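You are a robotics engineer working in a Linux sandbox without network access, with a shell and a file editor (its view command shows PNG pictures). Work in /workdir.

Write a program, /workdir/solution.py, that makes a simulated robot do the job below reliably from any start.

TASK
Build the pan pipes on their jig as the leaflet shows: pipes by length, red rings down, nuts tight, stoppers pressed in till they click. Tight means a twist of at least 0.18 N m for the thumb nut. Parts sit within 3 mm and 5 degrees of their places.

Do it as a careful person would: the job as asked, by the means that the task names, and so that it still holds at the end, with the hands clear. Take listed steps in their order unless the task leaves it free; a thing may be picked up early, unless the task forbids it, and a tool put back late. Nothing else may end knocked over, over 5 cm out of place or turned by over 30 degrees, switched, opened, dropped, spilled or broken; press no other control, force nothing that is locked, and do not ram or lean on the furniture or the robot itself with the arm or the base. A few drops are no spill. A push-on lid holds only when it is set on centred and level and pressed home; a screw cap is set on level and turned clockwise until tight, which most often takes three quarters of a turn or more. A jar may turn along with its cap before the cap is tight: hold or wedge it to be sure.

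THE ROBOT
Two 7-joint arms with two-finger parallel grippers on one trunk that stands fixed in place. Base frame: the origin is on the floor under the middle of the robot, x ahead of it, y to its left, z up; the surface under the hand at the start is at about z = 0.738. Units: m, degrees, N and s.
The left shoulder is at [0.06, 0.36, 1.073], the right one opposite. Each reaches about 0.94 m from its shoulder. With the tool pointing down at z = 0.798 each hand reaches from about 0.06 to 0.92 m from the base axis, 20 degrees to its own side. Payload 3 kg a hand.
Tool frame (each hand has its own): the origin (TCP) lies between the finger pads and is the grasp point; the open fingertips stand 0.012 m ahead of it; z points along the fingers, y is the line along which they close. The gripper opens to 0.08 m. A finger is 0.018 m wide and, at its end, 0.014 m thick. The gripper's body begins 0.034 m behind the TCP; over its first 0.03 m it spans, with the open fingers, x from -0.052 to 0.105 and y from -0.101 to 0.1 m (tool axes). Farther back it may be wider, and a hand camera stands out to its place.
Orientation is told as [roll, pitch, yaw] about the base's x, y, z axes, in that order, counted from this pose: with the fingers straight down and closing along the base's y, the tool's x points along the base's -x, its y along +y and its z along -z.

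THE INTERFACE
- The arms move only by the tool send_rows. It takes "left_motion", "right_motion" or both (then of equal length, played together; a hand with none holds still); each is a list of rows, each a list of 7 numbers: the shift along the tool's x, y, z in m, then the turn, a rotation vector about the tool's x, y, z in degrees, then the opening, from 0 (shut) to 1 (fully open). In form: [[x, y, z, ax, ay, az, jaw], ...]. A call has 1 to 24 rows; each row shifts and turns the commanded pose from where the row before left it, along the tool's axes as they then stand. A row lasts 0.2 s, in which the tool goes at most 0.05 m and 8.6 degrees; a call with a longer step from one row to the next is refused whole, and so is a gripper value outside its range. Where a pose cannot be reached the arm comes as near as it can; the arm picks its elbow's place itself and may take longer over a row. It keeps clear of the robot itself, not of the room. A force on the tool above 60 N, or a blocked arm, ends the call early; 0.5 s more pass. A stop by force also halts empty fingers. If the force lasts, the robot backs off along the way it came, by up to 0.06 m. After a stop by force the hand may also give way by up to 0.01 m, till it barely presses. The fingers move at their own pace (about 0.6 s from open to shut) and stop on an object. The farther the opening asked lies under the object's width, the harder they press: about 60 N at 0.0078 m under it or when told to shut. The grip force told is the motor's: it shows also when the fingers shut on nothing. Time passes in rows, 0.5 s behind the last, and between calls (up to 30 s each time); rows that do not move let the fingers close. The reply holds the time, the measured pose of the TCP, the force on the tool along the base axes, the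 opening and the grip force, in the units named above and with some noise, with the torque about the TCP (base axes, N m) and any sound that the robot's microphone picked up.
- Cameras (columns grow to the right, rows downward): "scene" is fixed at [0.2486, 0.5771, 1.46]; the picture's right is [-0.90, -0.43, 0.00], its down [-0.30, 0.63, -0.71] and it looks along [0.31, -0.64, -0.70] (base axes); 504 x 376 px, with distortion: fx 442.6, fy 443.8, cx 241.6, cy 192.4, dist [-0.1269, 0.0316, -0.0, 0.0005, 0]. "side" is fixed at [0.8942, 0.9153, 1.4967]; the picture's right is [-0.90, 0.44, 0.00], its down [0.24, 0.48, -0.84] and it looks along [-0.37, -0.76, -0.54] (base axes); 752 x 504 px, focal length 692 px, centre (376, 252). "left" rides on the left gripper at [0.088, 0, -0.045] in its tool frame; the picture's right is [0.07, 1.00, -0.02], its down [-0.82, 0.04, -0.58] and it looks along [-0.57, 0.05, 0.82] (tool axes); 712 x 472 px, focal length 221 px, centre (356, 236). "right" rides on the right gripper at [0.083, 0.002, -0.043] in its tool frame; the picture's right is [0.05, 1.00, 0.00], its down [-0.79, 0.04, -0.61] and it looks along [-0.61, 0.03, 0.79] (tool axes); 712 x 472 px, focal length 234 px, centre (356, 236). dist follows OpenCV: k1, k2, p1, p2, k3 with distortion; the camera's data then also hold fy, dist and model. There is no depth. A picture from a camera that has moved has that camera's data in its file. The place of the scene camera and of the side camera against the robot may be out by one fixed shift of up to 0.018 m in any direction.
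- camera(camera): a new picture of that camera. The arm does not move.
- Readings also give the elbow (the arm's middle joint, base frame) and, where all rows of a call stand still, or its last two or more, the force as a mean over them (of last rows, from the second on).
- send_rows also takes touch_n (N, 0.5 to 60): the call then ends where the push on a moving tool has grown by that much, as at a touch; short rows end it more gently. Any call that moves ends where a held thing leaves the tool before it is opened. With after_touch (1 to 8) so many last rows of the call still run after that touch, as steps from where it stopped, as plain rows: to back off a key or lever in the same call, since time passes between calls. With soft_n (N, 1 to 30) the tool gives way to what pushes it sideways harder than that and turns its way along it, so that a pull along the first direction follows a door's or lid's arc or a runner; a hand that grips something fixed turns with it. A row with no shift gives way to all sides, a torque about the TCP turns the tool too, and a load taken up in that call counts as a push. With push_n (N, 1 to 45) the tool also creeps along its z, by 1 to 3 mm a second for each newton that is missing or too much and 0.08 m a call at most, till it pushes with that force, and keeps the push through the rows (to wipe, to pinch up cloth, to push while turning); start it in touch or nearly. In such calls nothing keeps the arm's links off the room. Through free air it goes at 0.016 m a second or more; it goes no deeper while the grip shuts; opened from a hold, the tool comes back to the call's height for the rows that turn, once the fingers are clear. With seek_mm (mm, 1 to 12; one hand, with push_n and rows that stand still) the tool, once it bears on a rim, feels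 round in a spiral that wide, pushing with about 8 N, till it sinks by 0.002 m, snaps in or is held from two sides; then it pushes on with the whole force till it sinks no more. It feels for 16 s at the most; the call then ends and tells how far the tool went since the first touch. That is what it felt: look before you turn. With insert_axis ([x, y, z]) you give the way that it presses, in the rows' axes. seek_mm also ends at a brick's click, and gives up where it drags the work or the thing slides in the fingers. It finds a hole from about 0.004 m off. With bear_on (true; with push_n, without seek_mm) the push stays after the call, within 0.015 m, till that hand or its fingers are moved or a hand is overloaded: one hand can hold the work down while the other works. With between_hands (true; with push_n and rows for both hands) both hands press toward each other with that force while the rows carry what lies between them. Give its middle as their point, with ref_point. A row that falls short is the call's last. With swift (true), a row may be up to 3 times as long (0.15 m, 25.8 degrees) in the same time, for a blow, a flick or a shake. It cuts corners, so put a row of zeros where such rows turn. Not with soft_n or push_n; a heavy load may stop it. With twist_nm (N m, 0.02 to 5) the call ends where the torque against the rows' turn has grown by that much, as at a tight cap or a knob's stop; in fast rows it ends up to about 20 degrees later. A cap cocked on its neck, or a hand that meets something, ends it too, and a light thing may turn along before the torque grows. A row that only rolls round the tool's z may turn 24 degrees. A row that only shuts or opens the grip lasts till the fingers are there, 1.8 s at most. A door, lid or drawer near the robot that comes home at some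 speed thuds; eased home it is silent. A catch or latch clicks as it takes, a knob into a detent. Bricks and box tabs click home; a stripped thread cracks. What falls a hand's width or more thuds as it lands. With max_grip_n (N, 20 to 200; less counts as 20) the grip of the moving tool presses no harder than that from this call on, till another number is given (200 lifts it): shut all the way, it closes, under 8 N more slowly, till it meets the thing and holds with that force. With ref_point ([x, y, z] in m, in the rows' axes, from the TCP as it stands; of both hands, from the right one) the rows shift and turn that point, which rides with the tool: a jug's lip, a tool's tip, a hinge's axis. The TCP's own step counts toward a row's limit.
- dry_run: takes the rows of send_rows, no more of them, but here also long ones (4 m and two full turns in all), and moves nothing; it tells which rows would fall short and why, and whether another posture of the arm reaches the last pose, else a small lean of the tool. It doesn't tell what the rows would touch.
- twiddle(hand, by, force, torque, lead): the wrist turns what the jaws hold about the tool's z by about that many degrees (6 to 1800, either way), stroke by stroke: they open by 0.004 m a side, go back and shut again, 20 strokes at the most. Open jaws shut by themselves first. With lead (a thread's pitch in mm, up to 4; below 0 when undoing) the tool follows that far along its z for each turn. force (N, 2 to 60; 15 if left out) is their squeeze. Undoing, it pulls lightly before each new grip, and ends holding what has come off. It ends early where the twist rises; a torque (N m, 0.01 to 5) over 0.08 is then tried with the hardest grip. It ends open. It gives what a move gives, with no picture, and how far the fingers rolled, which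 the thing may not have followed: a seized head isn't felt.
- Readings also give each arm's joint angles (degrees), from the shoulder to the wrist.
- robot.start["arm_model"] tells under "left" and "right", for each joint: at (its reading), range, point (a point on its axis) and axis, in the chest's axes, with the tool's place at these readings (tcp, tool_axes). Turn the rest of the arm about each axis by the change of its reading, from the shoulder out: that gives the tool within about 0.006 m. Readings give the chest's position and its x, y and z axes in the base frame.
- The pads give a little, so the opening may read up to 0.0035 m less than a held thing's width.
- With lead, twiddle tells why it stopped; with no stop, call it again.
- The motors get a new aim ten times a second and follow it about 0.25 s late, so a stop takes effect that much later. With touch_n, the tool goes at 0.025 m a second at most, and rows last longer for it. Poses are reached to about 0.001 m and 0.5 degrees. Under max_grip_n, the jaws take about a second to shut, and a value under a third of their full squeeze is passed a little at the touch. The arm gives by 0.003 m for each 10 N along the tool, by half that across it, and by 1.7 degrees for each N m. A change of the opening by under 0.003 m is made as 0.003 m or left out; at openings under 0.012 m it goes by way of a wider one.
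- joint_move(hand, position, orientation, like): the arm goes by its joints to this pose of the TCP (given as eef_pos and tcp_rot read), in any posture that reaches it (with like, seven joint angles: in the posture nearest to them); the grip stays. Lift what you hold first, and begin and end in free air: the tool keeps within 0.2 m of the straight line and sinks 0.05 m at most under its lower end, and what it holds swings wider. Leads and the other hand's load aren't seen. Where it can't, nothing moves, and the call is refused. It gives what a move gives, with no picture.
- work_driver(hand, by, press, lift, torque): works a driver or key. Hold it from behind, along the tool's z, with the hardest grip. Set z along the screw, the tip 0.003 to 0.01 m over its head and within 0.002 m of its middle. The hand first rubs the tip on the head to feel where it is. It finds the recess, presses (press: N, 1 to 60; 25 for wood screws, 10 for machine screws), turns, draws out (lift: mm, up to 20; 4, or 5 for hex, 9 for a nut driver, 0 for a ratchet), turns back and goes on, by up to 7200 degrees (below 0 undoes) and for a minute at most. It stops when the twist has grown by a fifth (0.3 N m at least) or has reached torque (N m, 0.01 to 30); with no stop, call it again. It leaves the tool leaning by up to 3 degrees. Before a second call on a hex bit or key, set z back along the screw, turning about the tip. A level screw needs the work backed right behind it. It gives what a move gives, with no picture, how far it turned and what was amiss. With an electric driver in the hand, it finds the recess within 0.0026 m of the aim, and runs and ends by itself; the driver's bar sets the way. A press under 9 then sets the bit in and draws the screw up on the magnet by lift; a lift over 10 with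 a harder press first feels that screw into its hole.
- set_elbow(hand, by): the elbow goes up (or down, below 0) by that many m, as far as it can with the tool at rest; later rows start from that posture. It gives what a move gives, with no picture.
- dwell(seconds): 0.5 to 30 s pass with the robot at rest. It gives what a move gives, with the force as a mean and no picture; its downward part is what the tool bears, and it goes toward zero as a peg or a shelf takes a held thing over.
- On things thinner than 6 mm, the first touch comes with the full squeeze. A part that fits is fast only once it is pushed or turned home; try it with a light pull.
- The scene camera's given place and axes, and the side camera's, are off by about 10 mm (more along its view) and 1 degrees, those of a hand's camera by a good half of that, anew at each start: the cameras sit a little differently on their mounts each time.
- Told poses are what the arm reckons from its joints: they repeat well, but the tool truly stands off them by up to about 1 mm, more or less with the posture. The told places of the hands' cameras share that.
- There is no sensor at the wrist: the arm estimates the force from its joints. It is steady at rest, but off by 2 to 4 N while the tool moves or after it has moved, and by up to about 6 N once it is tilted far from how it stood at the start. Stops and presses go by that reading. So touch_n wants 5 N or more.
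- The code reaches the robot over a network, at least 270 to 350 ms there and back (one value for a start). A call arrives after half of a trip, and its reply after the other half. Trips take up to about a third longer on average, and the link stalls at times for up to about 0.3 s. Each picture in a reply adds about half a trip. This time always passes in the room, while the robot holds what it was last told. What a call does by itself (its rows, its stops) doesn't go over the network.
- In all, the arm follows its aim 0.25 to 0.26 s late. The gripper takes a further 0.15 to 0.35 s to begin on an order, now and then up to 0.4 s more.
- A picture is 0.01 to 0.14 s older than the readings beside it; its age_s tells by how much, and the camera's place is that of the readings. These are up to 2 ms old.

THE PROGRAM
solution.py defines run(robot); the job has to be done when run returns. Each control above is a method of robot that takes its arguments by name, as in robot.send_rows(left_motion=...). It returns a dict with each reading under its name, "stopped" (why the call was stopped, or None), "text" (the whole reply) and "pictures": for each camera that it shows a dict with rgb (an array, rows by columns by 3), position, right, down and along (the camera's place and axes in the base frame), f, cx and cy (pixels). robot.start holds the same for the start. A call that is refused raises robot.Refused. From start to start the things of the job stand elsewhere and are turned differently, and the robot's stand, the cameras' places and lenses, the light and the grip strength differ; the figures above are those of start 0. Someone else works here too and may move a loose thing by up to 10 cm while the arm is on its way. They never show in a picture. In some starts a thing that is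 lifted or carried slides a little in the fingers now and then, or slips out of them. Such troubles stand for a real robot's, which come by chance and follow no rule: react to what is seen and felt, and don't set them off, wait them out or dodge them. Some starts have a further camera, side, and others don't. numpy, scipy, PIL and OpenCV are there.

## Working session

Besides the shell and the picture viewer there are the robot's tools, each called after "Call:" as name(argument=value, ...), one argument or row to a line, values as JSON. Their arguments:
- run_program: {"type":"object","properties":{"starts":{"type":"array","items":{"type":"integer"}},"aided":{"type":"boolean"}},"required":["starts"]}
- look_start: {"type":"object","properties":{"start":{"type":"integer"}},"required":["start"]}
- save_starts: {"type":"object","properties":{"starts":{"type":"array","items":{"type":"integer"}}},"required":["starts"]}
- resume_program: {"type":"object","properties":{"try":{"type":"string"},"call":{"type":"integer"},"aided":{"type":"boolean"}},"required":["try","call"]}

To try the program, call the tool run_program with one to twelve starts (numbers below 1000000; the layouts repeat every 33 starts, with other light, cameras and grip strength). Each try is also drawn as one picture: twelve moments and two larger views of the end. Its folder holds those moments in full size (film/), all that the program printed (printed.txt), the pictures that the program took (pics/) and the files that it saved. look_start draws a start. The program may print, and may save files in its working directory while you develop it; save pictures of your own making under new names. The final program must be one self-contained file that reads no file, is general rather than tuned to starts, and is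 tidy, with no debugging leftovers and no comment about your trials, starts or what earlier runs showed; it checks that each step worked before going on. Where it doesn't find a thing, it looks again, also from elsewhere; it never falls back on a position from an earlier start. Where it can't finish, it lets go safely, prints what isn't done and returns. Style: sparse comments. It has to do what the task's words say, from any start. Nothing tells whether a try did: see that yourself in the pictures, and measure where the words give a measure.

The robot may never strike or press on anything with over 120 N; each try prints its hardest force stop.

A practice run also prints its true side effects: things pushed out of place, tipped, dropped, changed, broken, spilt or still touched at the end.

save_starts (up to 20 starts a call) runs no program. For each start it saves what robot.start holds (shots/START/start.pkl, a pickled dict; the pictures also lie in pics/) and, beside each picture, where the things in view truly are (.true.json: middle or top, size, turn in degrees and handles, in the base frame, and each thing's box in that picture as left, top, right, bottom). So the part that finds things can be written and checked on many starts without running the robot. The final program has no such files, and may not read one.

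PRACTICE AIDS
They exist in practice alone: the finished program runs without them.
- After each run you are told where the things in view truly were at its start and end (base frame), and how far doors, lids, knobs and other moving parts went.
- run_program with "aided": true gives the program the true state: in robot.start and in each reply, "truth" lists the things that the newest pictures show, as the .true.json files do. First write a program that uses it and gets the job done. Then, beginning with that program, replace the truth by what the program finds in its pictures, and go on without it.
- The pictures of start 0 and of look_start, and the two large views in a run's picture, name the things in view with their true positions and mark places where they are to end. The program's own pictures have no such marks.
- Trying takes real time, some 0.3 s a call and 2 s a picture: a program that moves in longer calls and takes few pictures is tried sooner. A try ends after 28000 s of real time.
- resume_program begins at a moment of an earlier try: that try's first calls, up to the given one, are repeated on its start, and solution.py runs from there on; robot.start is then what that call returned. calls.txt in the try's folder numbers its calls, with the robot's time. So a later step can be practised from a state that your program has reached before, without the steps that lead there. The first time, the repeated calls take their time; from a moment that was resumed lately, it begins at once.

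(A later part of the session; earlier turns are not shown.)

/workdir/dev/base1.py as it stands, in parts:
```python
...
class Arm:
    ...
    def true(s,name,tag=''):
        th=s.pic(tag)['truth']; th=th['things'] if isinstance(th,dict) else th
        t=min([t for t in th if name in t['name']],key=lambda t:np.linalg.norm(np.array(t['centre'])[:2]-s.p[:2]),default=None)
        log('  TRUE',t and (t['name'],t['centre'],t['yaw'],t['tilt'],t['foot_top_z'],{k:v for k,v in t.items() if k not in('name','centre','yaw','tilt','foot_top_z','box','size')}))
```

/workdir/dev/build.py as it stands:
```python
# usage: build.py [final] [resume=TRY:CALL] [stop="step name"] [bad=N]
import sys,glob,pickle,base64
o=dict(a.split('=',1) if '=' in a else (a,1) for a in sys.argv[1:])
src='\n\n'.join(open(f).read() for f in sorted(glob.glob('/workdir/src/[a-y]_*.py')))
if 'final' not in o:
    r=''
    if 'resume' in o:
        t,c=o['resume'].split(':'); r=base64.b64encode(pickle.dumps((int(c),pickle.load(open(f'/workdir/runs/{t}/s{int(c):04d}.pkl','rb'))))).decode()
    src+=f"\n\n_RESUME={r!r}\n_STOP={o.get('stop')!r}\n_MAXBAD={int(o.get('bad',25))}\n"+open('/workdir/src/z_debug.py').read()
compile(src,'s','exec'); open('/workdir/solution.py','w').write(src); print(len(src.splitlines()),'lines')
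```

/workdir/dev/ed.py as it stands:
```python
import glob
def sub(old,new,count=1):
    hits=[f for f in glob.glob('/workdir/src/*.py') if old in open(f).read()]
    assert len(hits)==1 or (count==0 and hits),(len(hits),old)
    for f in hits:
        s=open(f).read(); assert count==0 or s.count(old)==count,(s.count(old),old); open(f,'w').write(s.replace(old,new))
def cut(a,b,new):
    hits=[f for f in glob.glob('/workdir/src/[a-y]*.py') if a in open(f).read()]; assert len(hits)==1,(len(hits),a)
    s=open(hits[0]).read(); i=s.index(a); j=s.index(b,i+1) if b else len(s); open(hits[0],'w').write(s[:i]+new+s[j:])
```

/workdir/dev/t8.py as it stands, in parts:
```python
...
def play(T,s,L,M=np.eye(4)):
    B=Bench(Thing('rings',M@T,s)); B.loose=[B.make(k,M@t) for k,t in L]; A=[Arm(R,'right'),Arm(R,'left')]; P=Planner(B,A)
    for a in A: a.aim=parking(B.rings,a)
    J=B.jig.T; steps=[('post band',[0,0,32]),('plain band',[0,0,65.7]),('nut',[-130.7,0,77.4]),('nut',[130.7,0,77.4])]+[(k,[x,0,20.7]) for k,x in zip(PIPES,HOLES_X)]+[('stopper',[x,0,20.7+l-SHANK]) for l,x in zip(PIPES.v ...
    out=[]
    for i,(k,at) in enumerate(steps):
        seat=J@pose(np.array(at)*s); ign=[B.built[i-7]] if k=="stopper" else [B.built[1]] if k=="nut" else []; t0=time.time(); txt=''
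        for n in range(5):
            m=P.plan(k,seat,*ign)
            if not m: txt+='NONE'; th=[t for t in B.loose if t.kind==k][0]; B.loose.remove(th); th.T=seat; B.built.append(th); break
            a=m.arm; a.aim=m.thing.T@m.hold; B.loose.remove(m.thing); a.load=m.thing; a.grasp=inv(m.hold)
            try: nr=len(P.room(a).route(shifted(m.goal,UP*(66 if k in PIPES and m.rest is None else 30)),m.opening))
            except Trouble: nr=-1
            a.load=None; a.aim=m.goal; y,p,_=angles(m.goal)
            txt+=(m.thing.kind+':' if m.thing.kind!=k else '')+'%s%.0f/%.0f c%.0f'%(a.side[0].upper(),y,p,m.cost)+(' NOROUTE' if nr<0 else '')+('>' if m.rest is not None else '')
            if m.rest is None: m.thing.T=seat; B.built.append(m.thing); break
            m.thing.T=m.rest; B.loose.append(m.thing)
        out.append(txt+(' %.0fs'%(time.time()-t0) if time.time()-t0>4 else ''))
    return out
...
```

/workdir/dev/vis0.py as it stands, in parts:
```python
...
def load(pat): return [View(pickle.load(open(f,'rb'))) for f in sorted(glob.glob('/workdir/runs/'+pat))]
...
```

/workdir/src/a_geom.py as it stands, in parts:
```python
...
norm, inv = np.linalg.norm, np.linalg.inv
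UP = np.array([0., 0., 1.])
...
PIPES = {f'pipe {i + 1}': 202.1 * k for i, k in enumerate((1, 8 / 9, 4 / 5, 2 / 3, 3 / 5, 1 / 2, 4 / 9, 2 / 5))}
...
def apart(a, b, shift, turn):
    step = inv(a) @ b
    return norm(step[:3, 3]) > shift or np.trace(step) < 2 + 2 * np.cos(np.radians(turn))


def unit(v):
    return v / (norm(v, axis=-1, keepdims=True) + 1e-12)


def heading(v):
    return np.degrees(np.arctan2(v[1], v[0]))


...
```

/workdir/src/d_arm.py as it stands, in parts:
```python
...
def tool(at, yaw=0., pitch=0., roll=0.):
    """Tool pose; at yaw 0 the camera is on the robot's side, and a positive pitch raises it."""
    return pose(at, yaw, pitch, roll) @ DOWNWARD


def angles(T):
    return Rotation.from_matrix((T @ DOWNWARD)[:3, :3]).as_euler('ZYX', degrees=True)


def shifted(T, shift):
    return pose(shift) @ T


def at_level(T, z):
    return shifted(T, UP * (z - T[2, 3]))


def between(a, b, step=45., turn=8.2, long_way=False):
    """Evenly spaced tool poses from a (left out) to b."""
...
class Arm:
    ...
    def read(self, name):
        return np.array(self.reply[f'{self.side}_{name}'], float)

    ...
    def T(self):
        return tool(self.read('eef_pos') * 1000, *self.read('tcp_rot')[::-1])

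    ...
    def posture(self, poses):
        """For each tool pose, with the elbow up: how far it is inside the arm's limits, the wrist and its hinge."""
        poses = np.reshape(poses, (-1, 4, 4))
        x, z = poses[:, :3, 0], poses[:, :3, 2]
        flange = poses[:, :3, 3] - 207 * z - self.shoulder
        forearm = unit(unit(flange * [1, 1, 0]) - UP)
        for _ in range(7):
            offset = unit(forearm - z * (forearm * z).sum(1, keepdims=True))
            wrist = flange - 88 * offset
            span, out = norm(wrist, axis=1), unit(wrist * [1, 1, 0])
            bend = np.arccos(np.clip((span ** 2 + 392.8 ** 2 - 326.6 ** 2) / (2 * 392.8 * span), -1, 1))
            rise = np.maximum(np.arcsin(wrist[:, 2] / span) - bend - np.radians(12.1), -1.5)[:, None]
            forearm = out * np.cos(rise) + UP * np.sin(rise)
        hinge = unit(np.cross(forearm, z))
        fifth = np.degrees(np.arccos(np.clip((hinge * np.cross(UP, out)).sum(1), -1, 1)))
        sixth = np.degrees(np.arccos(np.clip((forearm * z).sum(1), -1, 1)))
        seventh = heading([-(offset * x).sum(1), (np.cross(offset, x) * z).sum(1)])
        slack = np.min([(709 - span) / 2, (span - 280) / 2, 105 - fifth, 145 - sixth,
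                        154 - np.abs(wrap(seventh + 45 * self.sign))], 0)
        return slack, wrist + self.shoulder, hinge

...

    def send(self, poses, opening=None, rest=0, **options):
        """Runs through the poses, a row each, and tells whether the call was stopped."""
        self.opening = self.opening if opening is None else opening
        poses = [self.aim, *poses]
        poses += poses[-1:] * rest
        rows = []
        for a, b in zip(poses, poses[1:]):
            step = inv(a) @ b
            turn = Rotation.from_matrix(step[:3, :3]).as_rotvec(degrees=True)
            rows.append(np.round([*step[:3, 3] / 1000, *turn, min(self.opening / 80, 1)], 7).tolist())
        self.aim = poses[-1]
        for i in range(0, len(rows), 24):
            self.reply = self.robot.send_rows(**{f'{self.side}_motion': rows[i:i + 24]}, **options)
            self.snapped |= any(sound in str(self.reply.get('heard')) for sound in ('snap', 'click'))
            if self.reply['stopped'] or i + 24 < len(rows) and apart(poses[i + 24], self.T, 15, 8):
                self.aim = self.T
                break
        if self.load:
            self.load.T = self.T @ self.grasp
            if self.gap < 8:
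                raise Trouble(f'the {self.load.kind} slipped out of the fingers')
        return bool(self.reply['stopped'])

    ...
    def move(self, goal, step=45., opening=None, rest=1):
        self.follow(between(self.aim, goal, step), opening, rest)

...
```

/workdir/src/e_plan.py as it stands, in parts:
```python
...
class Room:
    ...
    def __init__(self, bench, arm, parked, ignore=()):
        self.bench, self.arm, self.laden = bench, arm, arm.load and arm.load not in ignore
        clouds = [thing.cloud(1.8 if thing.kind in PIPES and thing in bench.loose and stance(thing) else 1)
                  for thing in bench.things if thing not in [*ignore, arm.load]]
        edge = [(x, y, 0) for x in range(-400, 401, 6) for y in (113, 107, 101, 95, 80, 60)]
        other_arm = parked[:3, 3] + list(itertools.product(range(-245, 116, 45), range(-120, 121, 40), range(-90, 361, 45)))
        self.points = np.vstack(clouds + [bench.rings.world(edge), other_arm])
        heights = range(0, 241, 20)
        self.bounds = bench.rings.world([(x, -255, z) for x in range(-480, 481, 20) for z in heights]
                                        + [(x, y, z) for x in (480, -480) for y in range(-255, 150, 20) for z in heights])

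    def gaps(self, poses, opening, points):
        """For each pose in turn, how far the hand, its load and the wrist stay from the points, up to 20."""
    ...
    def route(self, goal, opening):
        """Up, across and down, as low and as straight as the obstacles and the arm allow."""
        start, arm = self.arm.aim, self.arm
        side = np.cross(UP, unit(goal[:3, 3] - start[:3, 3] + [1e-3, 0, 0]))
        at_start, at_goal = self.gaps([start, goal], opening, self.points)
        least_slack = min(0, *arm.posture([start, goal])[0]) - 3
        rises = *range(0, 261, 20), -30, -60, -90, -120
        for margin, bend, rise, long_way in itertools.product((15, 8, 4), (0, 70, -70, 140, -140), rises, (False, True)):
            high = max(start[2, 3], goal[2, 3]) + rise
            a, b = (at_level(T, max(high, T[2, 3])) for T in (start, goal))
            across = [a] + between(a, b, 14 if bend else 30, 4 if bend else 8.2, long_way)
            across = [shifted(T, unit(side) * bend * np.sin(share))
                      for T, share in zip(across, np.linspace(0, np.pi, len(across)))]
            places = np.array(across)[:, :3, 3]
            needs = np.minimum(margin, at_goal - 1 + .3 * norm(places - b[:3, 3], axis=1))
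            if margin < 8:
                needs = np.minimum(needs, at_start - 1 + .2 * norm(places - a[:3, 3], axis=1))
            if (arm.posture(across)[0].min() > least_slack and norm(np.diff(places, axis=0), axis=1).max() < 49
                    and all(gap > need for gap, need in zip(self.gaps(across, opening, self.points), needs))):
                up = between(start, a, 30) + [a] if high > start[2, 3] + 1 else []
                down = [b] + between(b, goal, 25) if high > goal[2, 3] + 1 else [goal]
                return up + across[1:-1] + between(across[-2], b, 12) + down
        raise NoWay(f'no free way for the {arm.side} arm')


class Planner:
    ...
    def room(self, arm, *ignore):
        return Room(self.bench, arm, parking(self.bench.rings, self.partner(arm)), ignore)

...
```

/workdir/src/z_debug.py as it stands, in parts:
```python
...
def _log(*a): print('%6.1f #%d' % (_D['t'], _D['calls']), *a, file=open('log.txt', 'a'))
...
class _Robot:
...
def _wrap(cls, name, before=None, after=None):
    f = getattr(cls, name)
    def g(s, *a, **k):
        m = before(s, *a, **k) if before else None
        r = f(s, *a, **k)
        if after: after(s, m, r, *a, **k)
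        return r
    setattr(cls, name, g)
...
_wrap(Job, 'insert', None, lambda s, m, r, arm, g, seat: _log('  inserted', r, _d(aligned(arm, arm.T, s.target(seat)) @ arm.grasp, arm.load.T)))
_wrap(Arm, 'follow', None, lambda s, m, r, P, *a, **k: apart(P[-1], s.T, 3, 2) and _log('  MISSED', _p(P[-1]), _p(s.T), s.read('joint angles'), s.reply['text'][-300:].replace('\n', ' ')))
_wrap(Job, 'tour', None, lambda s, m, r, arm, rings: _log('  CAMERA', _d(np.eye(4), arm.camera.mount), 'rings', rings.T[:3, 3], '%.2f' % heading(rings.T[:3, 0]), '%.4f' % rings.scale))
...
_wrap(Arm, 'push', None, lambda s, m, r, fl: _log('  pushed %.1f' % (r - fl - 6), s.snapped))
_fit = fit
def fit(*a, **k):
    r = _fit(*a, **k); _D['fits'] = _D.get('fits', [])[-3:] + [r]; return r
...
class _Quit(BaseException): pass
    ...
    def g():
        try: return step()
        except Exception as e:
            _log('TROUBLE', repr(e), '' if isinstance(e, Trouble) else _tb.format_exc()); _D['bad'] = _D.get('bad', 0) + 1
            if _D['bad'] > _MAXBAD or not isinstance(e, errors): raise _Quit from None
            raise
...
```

```bash
cd /workdir/dev && python3 - <<'E'
import pickle,glob,json,numpy as np
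S=pickle.load(open(glob.glob('/workdir/shots/*/start.pkl')[0],'rb'))
m=S['arm_model']['right']; print({k:(v if k!='joints' else [j['range'] for j in v]) for k,v in m.items()} if isinstance(m,dict) else m)
for d in sorted(glob.glob('/workdir/shots/*'),key=lambda p:int(p.split('/')[-1])):
    n=int(d.split('/')[-1])
    if n>32: continue
    P={}
    for f in glob.glob(d+'/pics/*.true.json'):
        J=json.load(open(f)); J=J['things'] if isinstance(J,dict) else J
        for t in J:
            if 'band' in t['name'] and 'centre' in t: P[t['name']]=[round(x*1000) for x in t['centre'][:2]]
    print(n,list(P.values()),end='; ')
E
cat > /workdir/solution.py <<'E'
E
cat ../src/a_geom.py ../src/b_vision.py ../src/d_arm.py > /workdir/solution.py; cat >> /workdir/solution.py <<'E'


def run(robot):
    np.set_printoptions(precision=0, suppress=True, linewidth=200)
    arm, left = Arm(robot, 'right'), Arm(robot, 'left')
    def rows(P):
        out = []
        for a, b in zip(P, P[1:]):
            s = inv(a) @ b
            out.append([*s[:3, 3] / 1000, *Rotation.from_matrix(s[:3, :3]).as_rotvec(degrees=True), 1.])
        return np.round(out, 6).tolist()
    for a in (arm, left):
        a.move(at_level(a.aim, 1110)); a.move(tool([335, 450 * a.sign, 1110])); print('park', a.T[:3, 3], a.read('joint angles'), a.read('elbow') * 1000)
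    for yaw in (76, 0, -60):
        arm.move(tool([420, -355, 1060], yaw))
        for z in (765, 866):
            P = [arm.aim, tool([420, -355, z], yaw)] + [tool([x, -355, z], yaw) for x in range(400, 239, -20)]
            r = robot.dry_run(right_motion=rows(P)); print(yaw, z, r['text'][:330].replace('\n', ' '))
    for spot in ((335, -450, 1250), (335, -450, 1400), (200, -600, 1200), (400, -360, 1400)):
        r = robot.dry_run(right_motion=rows([arm.aim, tool(spot)])); print(spot, r['text'][:200].replace('\n', ' '))
E
```

```text
{'at': [6.48, -10.65, 5.8, 126.16, 1.15, 64.37, 11.68], 'range': [[-164.0, 164.0], [-99.0, 99.0], [-164.0, 164.0], [6.0, 174.0], [-164.0, 164.0], [-33.0, 179.0], [-209.0, 119.0]], 'point': [[0.06, -0.36, 0.0], [0.06, -0.36, 0.0], [0.002, -0.3666, 0.3106], [0.0812, -0.3492, 0.3257], [0.455, -0.2702, 0.2345], [0.455, -0.2702, 0.2345], [0.5413, -0.2524, 0.1276]], 'axis': [[0.0, 0.0, 1.0], [-0.1129, 0.9936, 0.0], [-0.1836, -0.0209, 0.9828], [-0.211, 0.9773, -0.0187], [0.8835, 0.1825, -0.4314], [-0.2026, 0.9793, -0.0006], [0.0014, -0.0003, -1.0]], 'slides': [False, False, False, False, False, False, False], 'tcp': [0.5414, -0.2525, 0.0276], 'tool_axes': [[-1.0, -0.0001, -0.0014], [-0.0001, 1.0, -0.0003], [0.0014, -0.0003, -1.0]]}
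0 [[452, 160], [407, -149]]; 1 [[526, 188], [546, -163]]; 2 [[439, 117], [416, -192]]; 3 [[455, 87], [412, -276]]; 4 [[477, 215], [568, -153]]; 5 [[498, 189], [457, -139]]; 6 [[540, 62], [540, -262]]; 7 [[423, 158], [412, -174]]; 8 [[439, 58], [407, -290]]; 9 [[481, 152], [451, -181]]; 10 [[413, -13], [316, -355]]; 11 [[489, 79], [505, -265]]; 13 [[557, -25], [489, -357]]; 14 [[532, 143], [504, -183]]; 15 [[541, 211], [582, -122]]; 16 [[547, 13], [501, -321]]; 17 [[433, 185], [439, -144]]; 18 [[498, 273], [514, -51]]; 19 [[509, 21], [454, -283]]; 
```

Call:
run_program(
  starts=[10],
  aided=true,
)

```text
start 10: the program ran to its end; ended at 20 s after 17 calls; force stops 0; side effects: none; picture: runs/013_start10/film.png
truly, at the start (base frame, m): post band middle [0.413, -0.013, 0.784], turned 83.0 degrees; plain band middle [0.316, -0.355, 0.761], turned -104.0 degrees; cane pipe middle [0.622, -0.005, 0.85], turned 69.0 degrees; cane pipe middle [0.571, 0.027, 0.839], turned -100.0 degrees; cane pipe middle [0.624, 0.083, 0.83], turned 91.0 degrees; cane pipe middle [0.57, 0.109, 0.816], turned 119.0 degrees; cane pipe middle [0.485, -0.546, 0.809], turned 75.0 degrees; cane pipe middle [0.419, -0.511, 0.799], turned -75.0 degrees; cane pipe middle [0.498, -0.485, 0.793], turned -35.0 degrees; cane pipe middle [0.466, -0.461, 0.789], turned 86.0 degrees; thumb nut middle [0.528, 0.022, 0.754], turned -46.0 degrees; thumb nut middle [0.412, -0.413, 0.754], turned 130.0 degrees; pipe stopper middle [0.485, -0.066, 0.756], turned 108.0 degrees; pipe stopper middle [0.439, -0.102, 0.756], turned -172.0 degrees; pipe stopper middle [0.345, -0.101, 0.756], turned -108.0 degrees; pipe stopper middle [0.471, -0.162, 0.756], turned 23.0 degrees
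truly, at the end (base frame, m): post band middle [0.413, -0.013, 0.784], turned 83.0 degrees; plain band middle [0.316, -0.355, 0.761], turned -104.0 degrees; cane pipe middle [0.622, -0.005, 0.85], turned 69.0 degrees; cane pipe middle [0.571, 0.027, 0.839], turned -100.0 degrees; cane pipe middle [0.624, 0.083, 0.83], turned 91.0 degrees; cane pipe middle [0.57, 0.109, 0.816], turned 119.0 degrees; cane pipe middle [0.485, -0.546, 0.809], turned 75.0 degrees; cane pipe middle [0.419, -0.511, 0.799], turned -75.0 degrees; cane pipe middle [0.498, -0.485, 0.793], turned -35.0 degrees; cane pipe middle [0.466, -0.461, 0.789], turned 86.0 degrees; thumb nut middle [0.528, 0.022, 0.754], turned -46.0 degrees; thumb nut middle [0.412, -0.413, 0.754], turned 130.0 degrees; pipe stopper middle [0.485, -0.066, 0.756], turned 108.0 degrees; pipe stopper middle [0.439, -0.102, 0.756], turned -172.0 degrees; pipe stopper middle [0.345, -0.101, 0.756], turned -108.0 degrees; pipe stopper middle [0.471, -0.162, 0.756], turned 23.0 degrees
park [ 335. -451. 1110.] [-16. -50.  -2. 156.  -1.  75. -17.] [-124. -309. 1338.]
park [ 334.  449. 1110.] [  8. -54. -20. 155. -17.  78.  -1.] [-146.  416. 1320.]
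76 765 right hand would fall short: row 9, 10 (row 9: joint 4, 6 at its end (1 is at the shoulder); short by 0.011 m and 0.0 degrees; no clear posture reaches the last pose from here; it does with the tool turned by [-15.0, 26.0, 0.0] degrees about the base axes)
76 866 right hand would fall short: row 7, 8, 9, 10 (row 7: joint 4 at its end (1 is at the shoulder); short by 0.02 m and 0.0 degrees; another posture of the arm reaches the last pose)
0 765 right hand would fall short: row 9, 10 (row 9: the arm would meet the robot's body; short by 0.008 m and 0.0 degrees; no clear posture reaches the last pose from here; it does with the tool turned by [0.0, 15.0, 0.0] degrees about the base axes)
0 866 right hand would fall short: row 7, 8, 9, 10 (row 7: joint 4 at its end (1 is at the shoulder); short by 0.02 m and 0.0 degrees; another posture of the arm reaches the last pose)
-60 765 right hand would fall short: row 10 (row 10: the arm would meet the robot's body; short by 0.01 m and 0.0 degrees; no clear posture reaches the last pose from here; it does with the tool turned by [-8.0, 13.0, 0.0] degrees about the base axes)
-60 866 right hand would fall short: row 6, 7, 8, 9, 10 (row 6: joint 4 at its end (1 is at the shoulder); short by 0.004 m and 0.0 degrees; another posture of the arm reaches the last pose)
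(335, -450, 1250) every row is in reach
(335, -450, 1400) every row is in reach
(200, -600, 1200) every row is in reach
(400, -360, 1400) every row is in reach
```

```bash
cd /workdir/dev && python3 - <<'E'
from ed import *
sub("(span - 280) / 2","(span - 165) / 5")
sub("_fit = fit\n","""def _swing(arm):
    _, w, _ = arm.posture(arm.T); ax = unit(w[0] - arm.shoulder); e = arm.read('elbow') * 1000 - arm.shoulder
    return heading([e @ unit(UP - ax * ax[2]), e @ unit(np.cross(UP, ax))])
_wrap(Job, 'travel', None, lambda s, m, r, arm, *a, **k: abs(_swing(arm)) > 25 and _log('  SWING %.0f' % _swing(arm), arm.read('joint angles').round()))
_fit = fit
""")
s=open('t8.py').read()
s=s.replace("a.aim=m.thing.T@m.hold;","a.aim=shifted(m.thing.T@m.hold,30*UP);").replace("except Trouble: nr=-1","""except Trouble:
                nr=-1; r=P.room(a); g=shifted(m.goal,UP*(66 if k in PIPES and m.rest is None else 30)); print('  NR',a.side,a.aim[:3,3],angles(a.aim),g[:3,3],angles(g),a.posture([a.aim,g])[0],list(r.gaps([a.aim,g],m.opening,r.points)))
                for h in (0,60,120):
                    Q=between(at_level(a.aim,max(a.aim[2,3],g[2,3])+h),shifted(g,UP*h)); print('    ',a.posture(Q)[0].round(),np.round(list(r.gaps(Q,m.opening,r.points))))""")
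open('t8.py','w').write(s)
E
export OMP_NUM_THREADS=1; (timeout 560 python3 t8.py 7 43 > /tmp/a.txt 2>&1 & timeout 560 python3 t8.py 18 > /tmp/b.txt 2>&1; wait); cat /tmp/a.txt /tmp/b.txt | cut -c1-400
```

```text
  NR right [561.29 324.66 925.07] [ 60. -18.   0.] [591.03  28.58 981.85] [ 89.87 -18.     0.  ] [ 3.7  76.23] [np.float64(-1.1446297623617738), np.float64(6.795128063868912)]
     [17. 30. 43. 55. 65. 74. 76.] [20. 20. 20. 13. -1. -6.  7.]
     [12. 25. 38. 49. 59. 68. 75.] [20. 20. 20. 20. 20. -6.  7.]
     [ 4. 18. 30. 41. 51. 59. 66.] [20. 20. 20. 20. 20. -6. 10.]
7 [488.  -6.] rests 7 [(6, 'R90/-18 c14 NOROUTE'), (19, 'R-91/3 c25>R90/-48 c12 9s')]
43 [ 432. -208.] rests 7 [(18, 'R-104/0 c32>R76/-43 c12 14s'), (19, 'R-74/0 c36>R76/-48 c11 9s')]
  NR right [431.8  175.99 787.7 ] [120.92  45.    -0.  ] [676.17 183.91 988.57] [ 96.86 -48.    -0.  ] [25.36 19.08] [np.float64(1.384389884242502), np.float64(8.018942209134634)]
     [27. 27. 27. 28. 28. 28. 28. 28. 26. 25. 22. 19.] [-15.  -7.  11.  20.  20.  20.  20.  20.  20.  12.   6.   8.]
     [21. 20. 20. 21. 21. 21. 22. 22. 21. 21. 19. 17.] [-24.   0.  12.  20.  20.  20.  20.  20.  20.  20.  20.  20.]
     [13. 12. 11. 11. 11. 12. 13. 13. 14. 14. 13. 12.] [-16.  -9.  17.  20.  20.  20.  20.  20.  20.  20.  20.  20.]
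18 [582. 123.] rests 6 [(7, 'L67/-18 c25'), (13, 'R97/-48 c17 NOROUTE'), (18, 'R-23/0 c26>R82/-48 c11 16s'), (19, 'L-68/-12 c27>R97/-48 c10 10s')]
```

```bash
cd /workdir/dev && python3 - <<'E'
from ed import *
sub("range(-90, 361, 45)","range(-225, 361, 45)")
sub("a, b = (at_level(T, max(high, T[2, 3])) for T in (start, goal))","a, b = arm.raised(start, high), arm.raised(goal, high)")
sub("if high > start[2, 3] + 1 else []","if apart(start, a, 1, 1) else []")
sub("if high > goal[2, 3] + 1 else [goal]","if apart(goal, b, 1, 1) else [goal]")
sub('''    def send(self''','''    def raised(self, T, level):
        """The pose, raised toward that level as far as the arm reaches."""
        poses = [at_level(T, z) for z in np.arange(level, T[2, 3], -10)] + [T]
        return next((high for high, slack in zip(poses, self.posture(poses)[0]) if slack > -1), T)

    def send(self''')
s=open('sm').read()
s=s.replace("    elif k=='END'","    elif k=='SWING' and 'sw' not in out[-1][-7:]: out[-1]+=' sw'+w[3]\n    elif k=='END'")
open('sm','w').write(s)
E
export OMP_NUM_THREADS=1; (timeout 560 python3 t8.py 7 43 > /tmp/a.txt 2>&1 & timeout 560 python3 t8.py 18 1 > /tmp/b.txt 2>&1; wait); cat /tmp/a.txt /tmp/b.txt | cut -c1-400; python3 build.py
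```

```text
7 [488.  -6.] rests 7 [(19, 'R-91/3 c25>R90/-48 c12 9s')]
43 [ 432. -208.] rests 7 [(18, 'R-104/0 c32>R76/-43 c12 15s'), (19, 'R-74/0 c36>R76/-48 c11 9s')]
18 [582. 123.] rests 7 [(7, 'L67/-18 c25'), (18, 'R-23/0 c26>R82/-48 c11 16s'), (19, 'L-68/-12 c27>R97/-48 c10 11s')]
1 [626.  11.] rests 6 [(7, 'L65/-18 c24'), (11, 'L65/0 c24'), (13, 'R95/-48 c25'), (18, 'L-115/-12 c33>R80/-48 c11 17s'), (19, 'R5/0 c43>R95/-48 c10 11s')]
1605 lines
```

```bash
cd /workdir/dev && python3 build.py
```

```text
1605 lines
```

Call:
run_program(
  starts=[0,1,14,10,17,3],
  aided=true,
)

```text
start 0: the program ran to its end; ended at 1007 s after 488 calls; force stops 0; side effects: none; picture: runs/014_start0/film.png
truly, at the start (base frame, m): post band middle [0.452, 0.16, 0.783], turned 83.0 degrees; plain band middle [0.407, -0.149, 0.761], turned 86.0 degrees; cane pipe middle [0.69, 0.218, 0.846], turned -179.0 degrees; cane pipe middle [0.613, 0.229, 0.835], turned 91.0 degrees; cane pipe middle [0.605, -0.264, 0.827], turned -84.0 degrees; cane pipe middle [0.528, -0.355, 0.814], turned -63.0 degrees; cane pipe middle [0.631, -0.323, 0.807], turned 33.0 degrees; cane pipe middle [0.552, -0.254, 0.797], turned -51.0 degrees; cane pipe middle [0.685, 0.29, 0.792], turned 55.0 degrees; cane pipe middle [0.587, 0.266, 0.787], turned 37.0 degrees; thumb nut middle [0.527, 0.287, 0.754], turned 36.0 degrees; thumb nut middle [0.46, -0.266, 0.754], turned 145.0 degrees; pipe stopper middle [0.494, 0.166, 0.756], turned 89.0 degrees; pipe stopper middle [0.519, 0.104, 0.759], turned 110.0 degrees; pipe stopper middle [0.484, 0.051, 0.756], turned -161.0 degrees; pipe stopper middle [0.529, -0.008, 0.756], turned 90.0 degrees
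truly, at the end (base frame, m): post band middle [0.602, -0.025, 0.807], turned 83.0 degrees; plain band middle [0.602, -0.025, 0.817], turned 83.0 degrees; cane pipe middle [0.611, 0.053, 0.867], turned 173.0 degrees; cane pipe middle [0.609, 0.031, 0.856], turned 143.0 degrees; cane pipe middle [0.606, 0.008, 0.847], turned -91.0 degrees; cane pipe middle [0.604, -0.014, 0.834], turned 4.0 degrees; cane pipe middle [0.6, -0.036, 0.828], turned 83.0 degrees; cane pipe middle [0.598, -0.059, 0.818], turned -59.0 degrees; cane pipe middle [0.685, 0.29, 0.792], turned 55.0 degrees; cane pipe middle [0.587, 0.266, 0.787], turned 37.0 degrees; thumb nut middle [0.618, 0.102, 0.829], turned -119.0 degrees; thumb nut middle [0.586, -0.151, 0.829], turned -158.0 degrees; pipe stopper middle [0.494, 0.166, 0.756], turned 89.0 degrees; pipe stopper middle [0.519, 0.104, 0.759], turned 110.0 degrees; pipe stopper middle [0.484, 0.051, 0.756], turned -161.0 degrees; pipe stopper middle [0.529, -0.008, 0.756], turned 90.0 degrees
fit the pipe 4: the right arm was stopped: stopped in row 14 (right hand): the arm was blocked (forearm on something outside); the commanded pose is now the measured one
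fit the pipe 4: the right arm was stopped: stopped in row 3 (right hand): the arm was blocked (forearm on something outside); the commanded pose is now the measured one
fit the pipe 4: the right arm was stopped: stopped in row 3 (right hand): the arm was blocked (forearm on something outside); the commanded pose is now the measured one
fit the pipe 7: the right arm was stopped: stopped in row 19 (right hand): the arm was blocked (forearm on something outside); the commanded pose is now the measured one
fit the pipe 7: the right arm was stopped: stopped in row 2 (right hand): the arm was blocked; the commanded pose is now the measured one
fit the pipe 7: the right arm was stopped: stopped in row 4 (right hand): the arm was blocked (forearm on something outside); the commanded pose is now the measured one
fit the pipe 7: the right arm was stopped: stopped in row 2 (right hand): the arm was blocked (forearm on something outside); the commanded pose is now the measured one
fit the pipe 7: the right arm was stopped: stopped in row 2 (right hand): the arm was blocked (forearm on something outside); the commanded pose is now the measured one
fit the pipe 7: the right arm was stopped: stopped in row 4 (right hand): the arm was blocked (forearm on something outside); the commanded pose is now the measured one
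Not done: fit the pipe 7; fit the pipe 8; fit the stopper of pipe 1; fit the stopper of pipe 2; fit the stopper of pipe 3; fit the stopper of pipe 4; fit the stopper of pipe 5; fit the stopper of pipe 6; fit the stopper of pipe 7; fit the stopper of pipe 8

start 1: the program ran to its end; ended at 2791 s after 1261 calls; force stops 0; side effects: none; picture: runs/014_start1/film.png
truly, at the start (base frame, m): post band middle [0.526, 0.188, 0.774], turned 92.0 degrees; plain band middle [0.546, -0.163, 0.748], turned 102.0 degrees; cane pipe middle [0.737, -0.283, 0.839], turned 17.0 degrees; cane pipe middle [0.788, -0.311, 0.828], turned 167.0 degrees; cane pipe middle [0.659, 0.259, 0.819], turned -15.0 degrees; cane pipe middle [0.723, 0.358, 0.805], turned -83.0 degrees; cane pipe middle [0.753, 0.283, 0.799], turned 12.0 degrees; cane pipe middle [0.725, -0.222, 0.789], turned 35.0 degrees; cane pipe middle [0.787, -0.228, 0.783], turned -146.0 degrees; cane pipe middle [0.662, 0.31, 0.778], turned -6.0 degrees; thumb nut middle [0.587, 0.245, 0.744], turned -174.0 degrees; thumb nut middle [0.615, -0.264, 0.744], turned -110.0 degrees; pipe stopper middle [0.588, 0.193, 0.746], turned 0.0 degrees; pipe stopper middle [0.583, 0.155, 0.746], turned -88.0 degrees; pipe stopper middle [0.647, 0.056, 0.746], turned -20.0 degrees; pipe stopper middle [0.593, 0.001, 0.746], turned 78.0 degrees
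truly, at the end (base frame, m): post band middle [0.729, 0.021, 0.799], turned 95.0 degrees; plain band middle [0.729, 0.02, 0.809], turned 95.0 degrees; cane pipe middle [0.722, 0.101, 0.86], turned 41.0 degrees; cane pipe middle [0.724, 0.078, 0.849], turned -120.0 degrees; cane pipe middle [0.726, 0.055, 0.84], turned 42.0 degrees; cane pipe middle [0.728, 0.032, 0.827], turned -38.0 degrees; cane pipe middle [0.73, 0.009, 0.82], turned 77.0 degrees; cane pipe middle [0.732, -0.014, 0.81], turned 129.0 degrees; cane pipe middle [0.734, -0.037, 0.804], turned -139.0 degrees; cane pipe middle [0.736, -0.06, 0.8], turned 48.0 degrees; thumb nut middle [0.718, 0.151, 0.821], turned 96.0 degrees; thumb nut middle [0.74, -0.11, 0.821], turned -79.0 degrees; pipe stopper middle [0.73, 0.009, 0.882], turned -81.0 degrees; pipe stopper middle [0.724, 0.078, 0.94], turned -84.0 degrees; pipe stopper middle [0.728, 0.032, 0.895], turned -106.0 degrees; pipe stopper middle [0.726, 0.055, 0.922], turned -93.0 degrees
fit the pipe 4: the pipe 4 does not go in
fit the pipe 4: the pipe 4 does not go in
fit the stopper of pipe 8: the grip missed the stopper
fit the stopper of pipe 8: the grip missed the stopper
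fit the stopper of pipe 8: the grip missed the stopper
fit the stopper of pipe 8: the grip missed the stopper
fit the stopper of pipe 8: the grip missed the stopper
The pan pipes are built.

start 14: the program ran to its end; ended at 1709 s after 821 calls; force stops 0; side effects: none; picture: runs/014_start14/film.png
truly, at the start (base frame, m): post band middle [0.532, 0.143, 0.787], turned -95.0 degrees; plain band middle [0.504, -0.183, 0.765], turned -95.0 degrees; cane pipe middle [0.663, 0.259, 0.85], turned 53.0 degrees; cane pipe middle [0.77, 0.21, 0.839], turned -82.0 degrees; cane pipe middle [0.733, 0.278, 0.831], turned -30.0 degrees; cane pipe middle [0.683, -0.358, 0.818], turned -18.0 degrees; cane pipe middle [0.653, -0.282, 0.811], turned -143.0 degrees; cane pipe middle [0.725, -0.294, 0.801], turned -74.0 degrees; cane pipe middle [0.671, 0.211, 0.796], turned 145.0 degrees; cane pipe middle [0.615, -0.356, 0.791], turned 56.0 degrees; thumb nut middle [0.622, 0.242, 0.758], turned -4.0 degrees; thumb nut middle [0.605, -0.315, 0.758], turned -22.0 degrees; pipe stopper middle [0.584, 0.154, 0.76], turned 122.0 degrees; pipe stopper middle [0.586, 0.103, 0.763], turned -66.0 degrees; pipe stopper middle [0.597, 0.044, 0.763], turned -107.0 degrees; pipe stopper middle [0.575, 0.014, 0.76], turned -118.0 degrees
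truly, at the end (base frame, m): post band middle [0.69, -0.036, 0.811], turned -94.0 degrees; plain band middle [0.691, -0.036, 0.821], turned -94.0 degrees; cane pipe middle [0.696, 0.043, 0.871], turned 79.0 degrees; cane pipe middle [0.695, 0.021, 0.86], turned -40.0 degrees; cane pipe middle [0.693, -0.002, 0.851], turned -22.0 degrees; cane pipe middle [0.691, -0.024, 0.838], turned 67.0 degrees; cane pipe middle [0.689, -0.047, 0.832], turned -148.0 degrees; cane pipe middle [0.688, -0.069, 0.822], turned -23.0 degrees; cane pipe middle [0.686, -0.092, 0.816], turned -153.0 degrees; cane pipe middle [0.684, -0.114, 0.812], turned -176.0 degrees; thumb nut middle [0.7, 0.091, 0.833], turned -12.0 degrees; thumb nut middle [0.68, -0.163, 0.833], turned 94.0 degrees; pipe stopper middle [0.686, -0.092, 0.862], turned -70.0 degrees; pipe stopper middle [0.693, -0.002, 0.931], turned -88.0 degrees; pipe stopper middle [0.696, 0.043, 0.971], turned -110.0 degrees; pipe stopper middle [0.684, -0.114, 0.853], turned -82.0 degrees
fit the stopper of pipe 8: the right arm was stopped: stopped in row 4 (right hand): the held thing left the tool; the commanded pose is now the measured one
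The pan pipes are built.

start 10: the program ran to its end; ended at 1601 s after 777 calls; force stops 0; side effects: none; picture: runs/014_start10/film.png
truly, at the start (base frame, m): post band middle [0.413, -0.013, 0.784], turned 83.0 degrees; plain band middle [0.316, -0.355, 0.761], turned -104.0 degrees; cane pipe middle [0.622, -0.005, 0.85], turned 69.0 degrees; cane pipe middle [0.571, 0.027, 0.839], turned -100.0 degrees; cane pipe middle [0.624, 0.083, 0.83], turned 91.0 degrees; cane pipe middle [0.57, 0.109, 0.816], turned 119.0 degrees; cane pipe middle [0.485, -0.546, 0.809], turned 75.0 degrees; cane pipe middle [0.419, -0.511, 0.799], turned -75.0 degrees; cane pipe middle [0.498, -0.485, 0.793], turned -35.0 degrees; cane pipe middle [0.466, -0.461, 0.789], turned 86.0 degrees; thumb nut middle [0.528, 0.022, 0.754], turned -46.0 degrees; thumb nut middle [0.412, -0.413, 0.754], turned 130.0 degrees; pipe stopper middle [0.485, -0.066, 0.756], turned 108.0 degrees; pipe stopper middle [0.439, -0.102, 0.756], turned -172.0 degrees; pipe stopper middle [0.345, -0.101, 0.756], turned -108.0 degrees; pipe stopper middle [0.471, -0.162, 0.756], turned 23.0 degrees
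truly, at the end (base frame, m): post band middle [0.534, -0.233, 0.809], turned 76.0 degrees; plain band middle [0.535, -0.233, 0.82], turned -104.0 degrees; cane pipe middle [0.553, -0.154, 0.872], turned 70.0 degrees; cane pipe middle [0.548, -0.177, 0.86], turned -85.0 degrees; cane pipe middle [0.543, -0.199, 0.851], turned 64.0 degrees; cane pipe middle [0.537, -0.222, 0.837], turned 117.0 degrees; cane pipe middle [0.531, -0.244, 0.831], turned 76.0 degrees; cane pipe middle [0.616, -0.298, 0.756], turned -113.0 degrees; cane pipe middle [0.498, -0.485, 0.793], turned -35.0 degrees; cane pipe middle [0.364, -0.304, 0.789], turned 87.0 degrees; thumb nut middle [0.566, -0.104, 0.832], turned -111.0 degrees; thumb nut middle [0.503, -0.361, 0.832], turned -146.0 degrees; pipe stopper middle [0.485, -0.066, 0.756], turned 108.0 degrees; pipe stopper middle [0.439, -0.102, 0.756], turned -172.0 degrees; pipe stopper middle [0.345, -0.101, 0.756], turned -108.0 degrees; pipe stopper middle [0.471, -0.162, 0.756], turned 23.0 degrees
fit the plain band: the right arm fell short
fit the plain band: the right arm fell short
fit the plain band: the plain band slipped out of the fingers
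fit the plain band: the right arm fell short
fit the pipe 6: the right arm was stopped: stopped in row 12 (right hand): the held thing left the tool; the commanded pose is now the measured one
fit the pipe 6: no pipe 6 is within reach
fit the pipe 6: no pipe 6 is within reach
fit the pipe 6: no pipe 6 is within reach
fit the pipe 6: no pipe 6 is within reach
fit the pipe 6: no pipe 6 is within reach
Not done: fit the pipe 6; fit the pipe 7; fit the pipe 8; fit the stopper of pipe 1; fit the stopper of pipe 2; fit the stopper of pipe 3; fit the stopper of pipe 4; fit the stopper of pipe 5; fit the stopper of pipe 6; fit the stopper of pipe 7; fit the stopper of pipe 8

start 17: the program ran to its end; ended at 1485 s after 709 calls; force stops 0; side effects: none; picture: runs/014_start17/film.png
truly, at the start (base frame, m): post band middle [0.433, 0.185, 0.785], turned -89.0 degrees; plain band middle [0.439, -0.144, 0.764], turned -89.0 degrees; cane pipe middle [0.576, -0.223, 0.849], turned -64.0 degrees; cane pipe middle [0.644, 0.268, 0.838], turned 172.0 degrees; cane pipe middle [0.655, 0.328, 0.829], turned 142.0 degrees; cane pipe middle [0.567, -0.277, 0.816], turned 97.0 degrees; cane pipe middle [0.578, 0.271, 0.81], turned 146.0 degrees; cane pipe middle [0.638, -0.215, 0.8], turned 28.0 degrees; cane pipe middle [0.551, 0.34, 0.794], turned 139.0 degrees; cane pipe middle [0.648, -0.26, 0.79], turned 105.0 degrees; thumb nut middle [0.542, 0.295, 0.757], turned 124.0 degrees; thumb nut middle [0.53, -0.233, 0.757], turned 159.0 degrees; pipe stopper middle [0.378, 0.195, 0.751], turned 152.0 degrees; pipe stopper middle [0.533, 0.13, 0.758], turned 63.0 degrees; pipe stopper middle [0.514, 0.075, 0.761], turned -111.0 degrees; pipe stopper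 middle [0.494, 0.035, 0.761], turned 69.0 degrees
truly, at the end (base frame, m): post band middle [0.609, 0.024, 0.81], turned -89.0 degrees; plain band middle [0.608, 0.024, 0.82], turned -89.0 degrees; cane pipe middle [0.607, 0.103, 0.87], turned -64.0 degrees; cane pipe middle [0.608, 0.08, 0.859], turned -113.0 degrees; cane pipe middle [0.608, 0.058, 0.85], turned 158.0 degrees; cane pipe middle [0.608, 0.035, 0.837], turned -157.0 degrees; cane pipe middle [0.609, 0.012, 0.83], turned 103.0 degrees; cane pipe middle [0.609, -0.01, 0.82], turned 27.0 degrees; cane pipe middle [0.61, -0.032, 0.815], turned 113.0 degrees; cane pipe middle [0.611, -0.055, 0.81], turned 106.0 degrees; thumb nut middle [0.611, -0.104, 0.832], turned 45.0 degrees; thumb nut middle [0.606, 0.151, 0.832], turned -148.0 degrees; pipe stopper middle [0.461, -0.198, 0.759], turned 97.0 degrees; pipe stopper middle [0.533, 0.13, 0.758], turned 63.0 degrees; pipe stopper middle [0.608, 0.08, 0.948], turned 160.0 degrees; pipe stopper middle [0.608, 0.058, 0.93], turned 131.0 degrees
fit the stopper of pipe 3: the stopper is not held as planned
fit the stopper of pipe 3: the stopper is not held as planned
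fit the stopper of pipe 4: the left arm fell short
fit the stopper of pipe 4: the left arm fell short
fit the stopper of pipe 4: the left arm fell short
fit the stopper of pipe 4: the left arm fell short
fit the stopper of pipe 4: the left arm fell short
fit the stopper of pipe 4: the left arm fell short
Not done: fit the stopper of pipe 4; fit the stopper of pipe 5; fit the stopper of pipe 6; fit the stopper of pipe 7; fit the stopper of pipe 8

start 3: the program ran to its end; ended at 1670 s after 714 calls; force stops 0; side effects: none; picture: runs/014_start3/film.png
truly, at the start (base frame, m): post band middle [0.455, 0.087, 0.788], turned -97.0 degrees; plain band middle [0.412, -0.276, 0.766], turned 95.0 degrees; cane pipe middle [0.62, -0.426, 0.854], turned -54.0 degrees; cane pipe middle [0.67, 0.187, 0.843], turned 75.0 degrees; cane pipe middle [0.63, 0.132, 0.834], turned 13.0 degrees; cane pipe middle [0.678, 0.153, 0.82], turned 55.0 degrees; cane pipe middle [0.615, -0.353, 0.813], turned 52.0 degrees; cane pipe middle [0.593, 0.219, 0.803], turned -153.0 degrees; cane pipe middle [0.561, -0.341, 0.797], turned 139.0 degrees; cane pipe middle [0.538, -0.442, 0.793], turned -94.0 degrees; thumb nut middle [0.512, 0.228, 0.758], turned -73.0 degrees; thumb nut middle [0.477, -0.378, 0.758], turned 172.0 degrees; pipe stopper middle [0.495, 0.072, 0.76], turned -129.0 degrees; pipe stopper middle [0.544, 0.002, 0.76], turned -13.0 degrees; pipe stopper middle [0.542, -0.031, 0.76], turned 113.0 degrees; pipe stopper middle [0.486, -0.061, 0.763], turned -22.0 degrees
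truly, at the end (base frame, m): post band middle [0.613, -0.102, 0.813], turned -97.0 degrees; plain band middle [0.614, -0.101, 0.824], turned 83.0 degrees; cane pipe middle [0.623, -0.02, 0.875], turned -46.0 degrees; cane pipe middle [0.62, -0.044, 0.864], turned 99.0 degrees; cane pipe middle [0.618, -0.067, 0.855], turned 48.0 degrees; cane pipe middle [0.615, -0.09, 0.841], turned 109.0 degrees; cane pipe middle [0.613, -0.113, 0.835], turned 105.0 degrees; cane pipe middle [0.61, -0.136, 0.824], turned -141.0 degrees; cane pipe middle [0.607, -0.16, 0.819], turned 132.0 degrees; cane pipe middle [0.605, -0.183, 0.814], turned -100.0 degrees; thumb nut middle [0.628, 0.029, 0.836], turned -122.0 degrees; thumb nut middle [0.598, -0.233, 0.841], turned -1.0 degrees; pipe stopper middle [0.62, -0.044, 0.956], turned -106.0 degrees; pipe stopper middle [0.544, 0.002, 0.76], turned -13.0 degrees; pipe stopper middle [0.542, -0.031, 0.76], turned 113.0 degrees; pipe stopper middle [0.623, -0.02, 0.979], turned -14.0 degrees
fit the stopper of pipe 4: the stopper is not held as planned
fit the stopper of pipe 4: the stopper is not held as planned
fit the stopper of pipe 7: the right arm fell short
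fit the stopper of pipe 7: the right arm fell short
fit the stopper of pipe 7: the right arm fell short
fit the stopper of pipe 7: the right arm was stopped: stopped in row 22 (right hand): the arm was blocked (forearm on something outside); the commanded pose is now the measured one
fit the stopper of pipe 7: the right arm was stopped: stopped in row 2 (right hand): the arm was blocked (forearm on something outside); the commanded pose is now the measured one
fit the stopper of pipe 7: the right arm was stopped: stopped in row 2 (right hand): the arm was blocked (forearm on something outside); the commanded pose is now the measured one
Not done: fit the stopper of pipe 7; fit the stopper of pipe 8
```

```bash
cd /workdir/dev; for r in 0 3; do ./sm 014_start$r | cut -c1-230; echo; done; grep -E "SWING" ../runs/014_start0/log.txt | cut -c1-90 | awk 'NR%3==1' | head -20
```

```text
#0 0s find work:
#39 81s fit post band: [r1 c12] d5.9 rub ok.71
#66 164s fit plain band: [r1 c6] ok.68
#88 203s fit right nut: [l1 c11] sw26 d5.7 sw26
#215 448s fit left nut: [l1 c10] MISSED d5.8
#316 654s fit pipe 1: [l1 c3] d54.4 noi ok.66
#349 720s fit pipe 2: [r1 c11] sw-30 ok.55
#373 773s fit pipe 3: [r1 c8] sw-40 ok.52
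#394 816s fit pipe 4: [r1 c12] !'the right arm was stopped: stopped in row 14 (right hand):  [r1 c12] !'the right arm was stopped: stopped in row 3 (right hand): t [r1 c15] !'the right arm was stopped: stopped in row 3 (right hand
#427 883s fit pipe 5: [r1 c9] ok.53
#448 925s fit pipe 6: [r1 c8] sw30 d1.6 ok.53
#469 966s fit pipe 7: [l1 c12] !'the right arm was stopped: stopped in row 19 (right hand):  [l1 c12] !'the right arm was stopped: stopped in row 2 (right hand): t [l1 c17] !'the right arm was stopped: stopped in row 4 (right hand
1006.9 #488 END real 1002s

#0 0s find work:
#39 80s fit post band: [r1 c12] ok.65
#60 147s fit plain band: [r1 c7] ok.65
#82 186s fit right nut: [r1 c7] d5.3
#120 257s fit left nut: [r1 c11] d5.1
#256 506s fit pipe 1: [r1 c3] ok.70
#278 551s fit pipe 2: [r1 c11] ok.57
#299 592s fit pipe 3: [r1 c9] ok.53
#318 630s fit pipe 4: [r1 c13] ok.62
#339 672s fit pipe 5: [r1 c9] ok.52
#360 713s fit pipe 6: [r1 c9] ok.59
#383 759s fit pipe 7: [r1 c7] ok.70
#404 800s fit pipe 8: [r1 c8] ok.69
#425 842s fit stop 1: [l1 c4] MISSED <snap> p-0.1T
#453 901s fit stop 2: [r0 c12] MISSED sw-25 <snap> p-0.0T
#483 966s fit stop 3: [r0 c19 rest stopper] [r0 c12] sw50 nop [r0 c12] sw50 d2.0 <snap> p0.2T
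#531 1084s fit stop 4: [r0 c20 rest stopper] !'the stopper is not held as planned') [r0 c24 rest stopper] nop [r0 c28] sw28 d1.8 <snap> p-0.0T
#588 1258s fit stop 5: [r0 c27 rest stopper] sw33 [r0 c11] sw28 <snap> p-0.4T
#634 1372s fit stop 6: [r0 c26 rest stopper] sw-27 [r0 c12] sw-41 d1.8 sw-50 <snap> p-0.3T
#679 1482s fit stop 7: [r0 c35 rest stopper] sw-31 <out of reach> MISSED sw-39 <out of reach> !'the right arm fell short') [r0 c36 rest stopper] sw-37 <out of reach> MISSED sw-40 <out of reach> !'the right arm fell short') [r0 c42
1669.3 #714 END real 1812s

 228.6 #93   SWING 26 [ 37.  52.  30.  75. -27.  60.  70.]
 266.9 #114   SWING 26 [ 22.  50.  31.  79. -27.  58.  33.]
 756.3 #363   SWING -33 [-31.  30.  75. 112. -23.  48. -31.]
 781.2 #376   SWING -41 [-66.  39.  74. 127. -29.  43. -65.]
 953.4 #461   SWING 30 [-101.  -35.  126.  110.   34.   54.  -74.]
```

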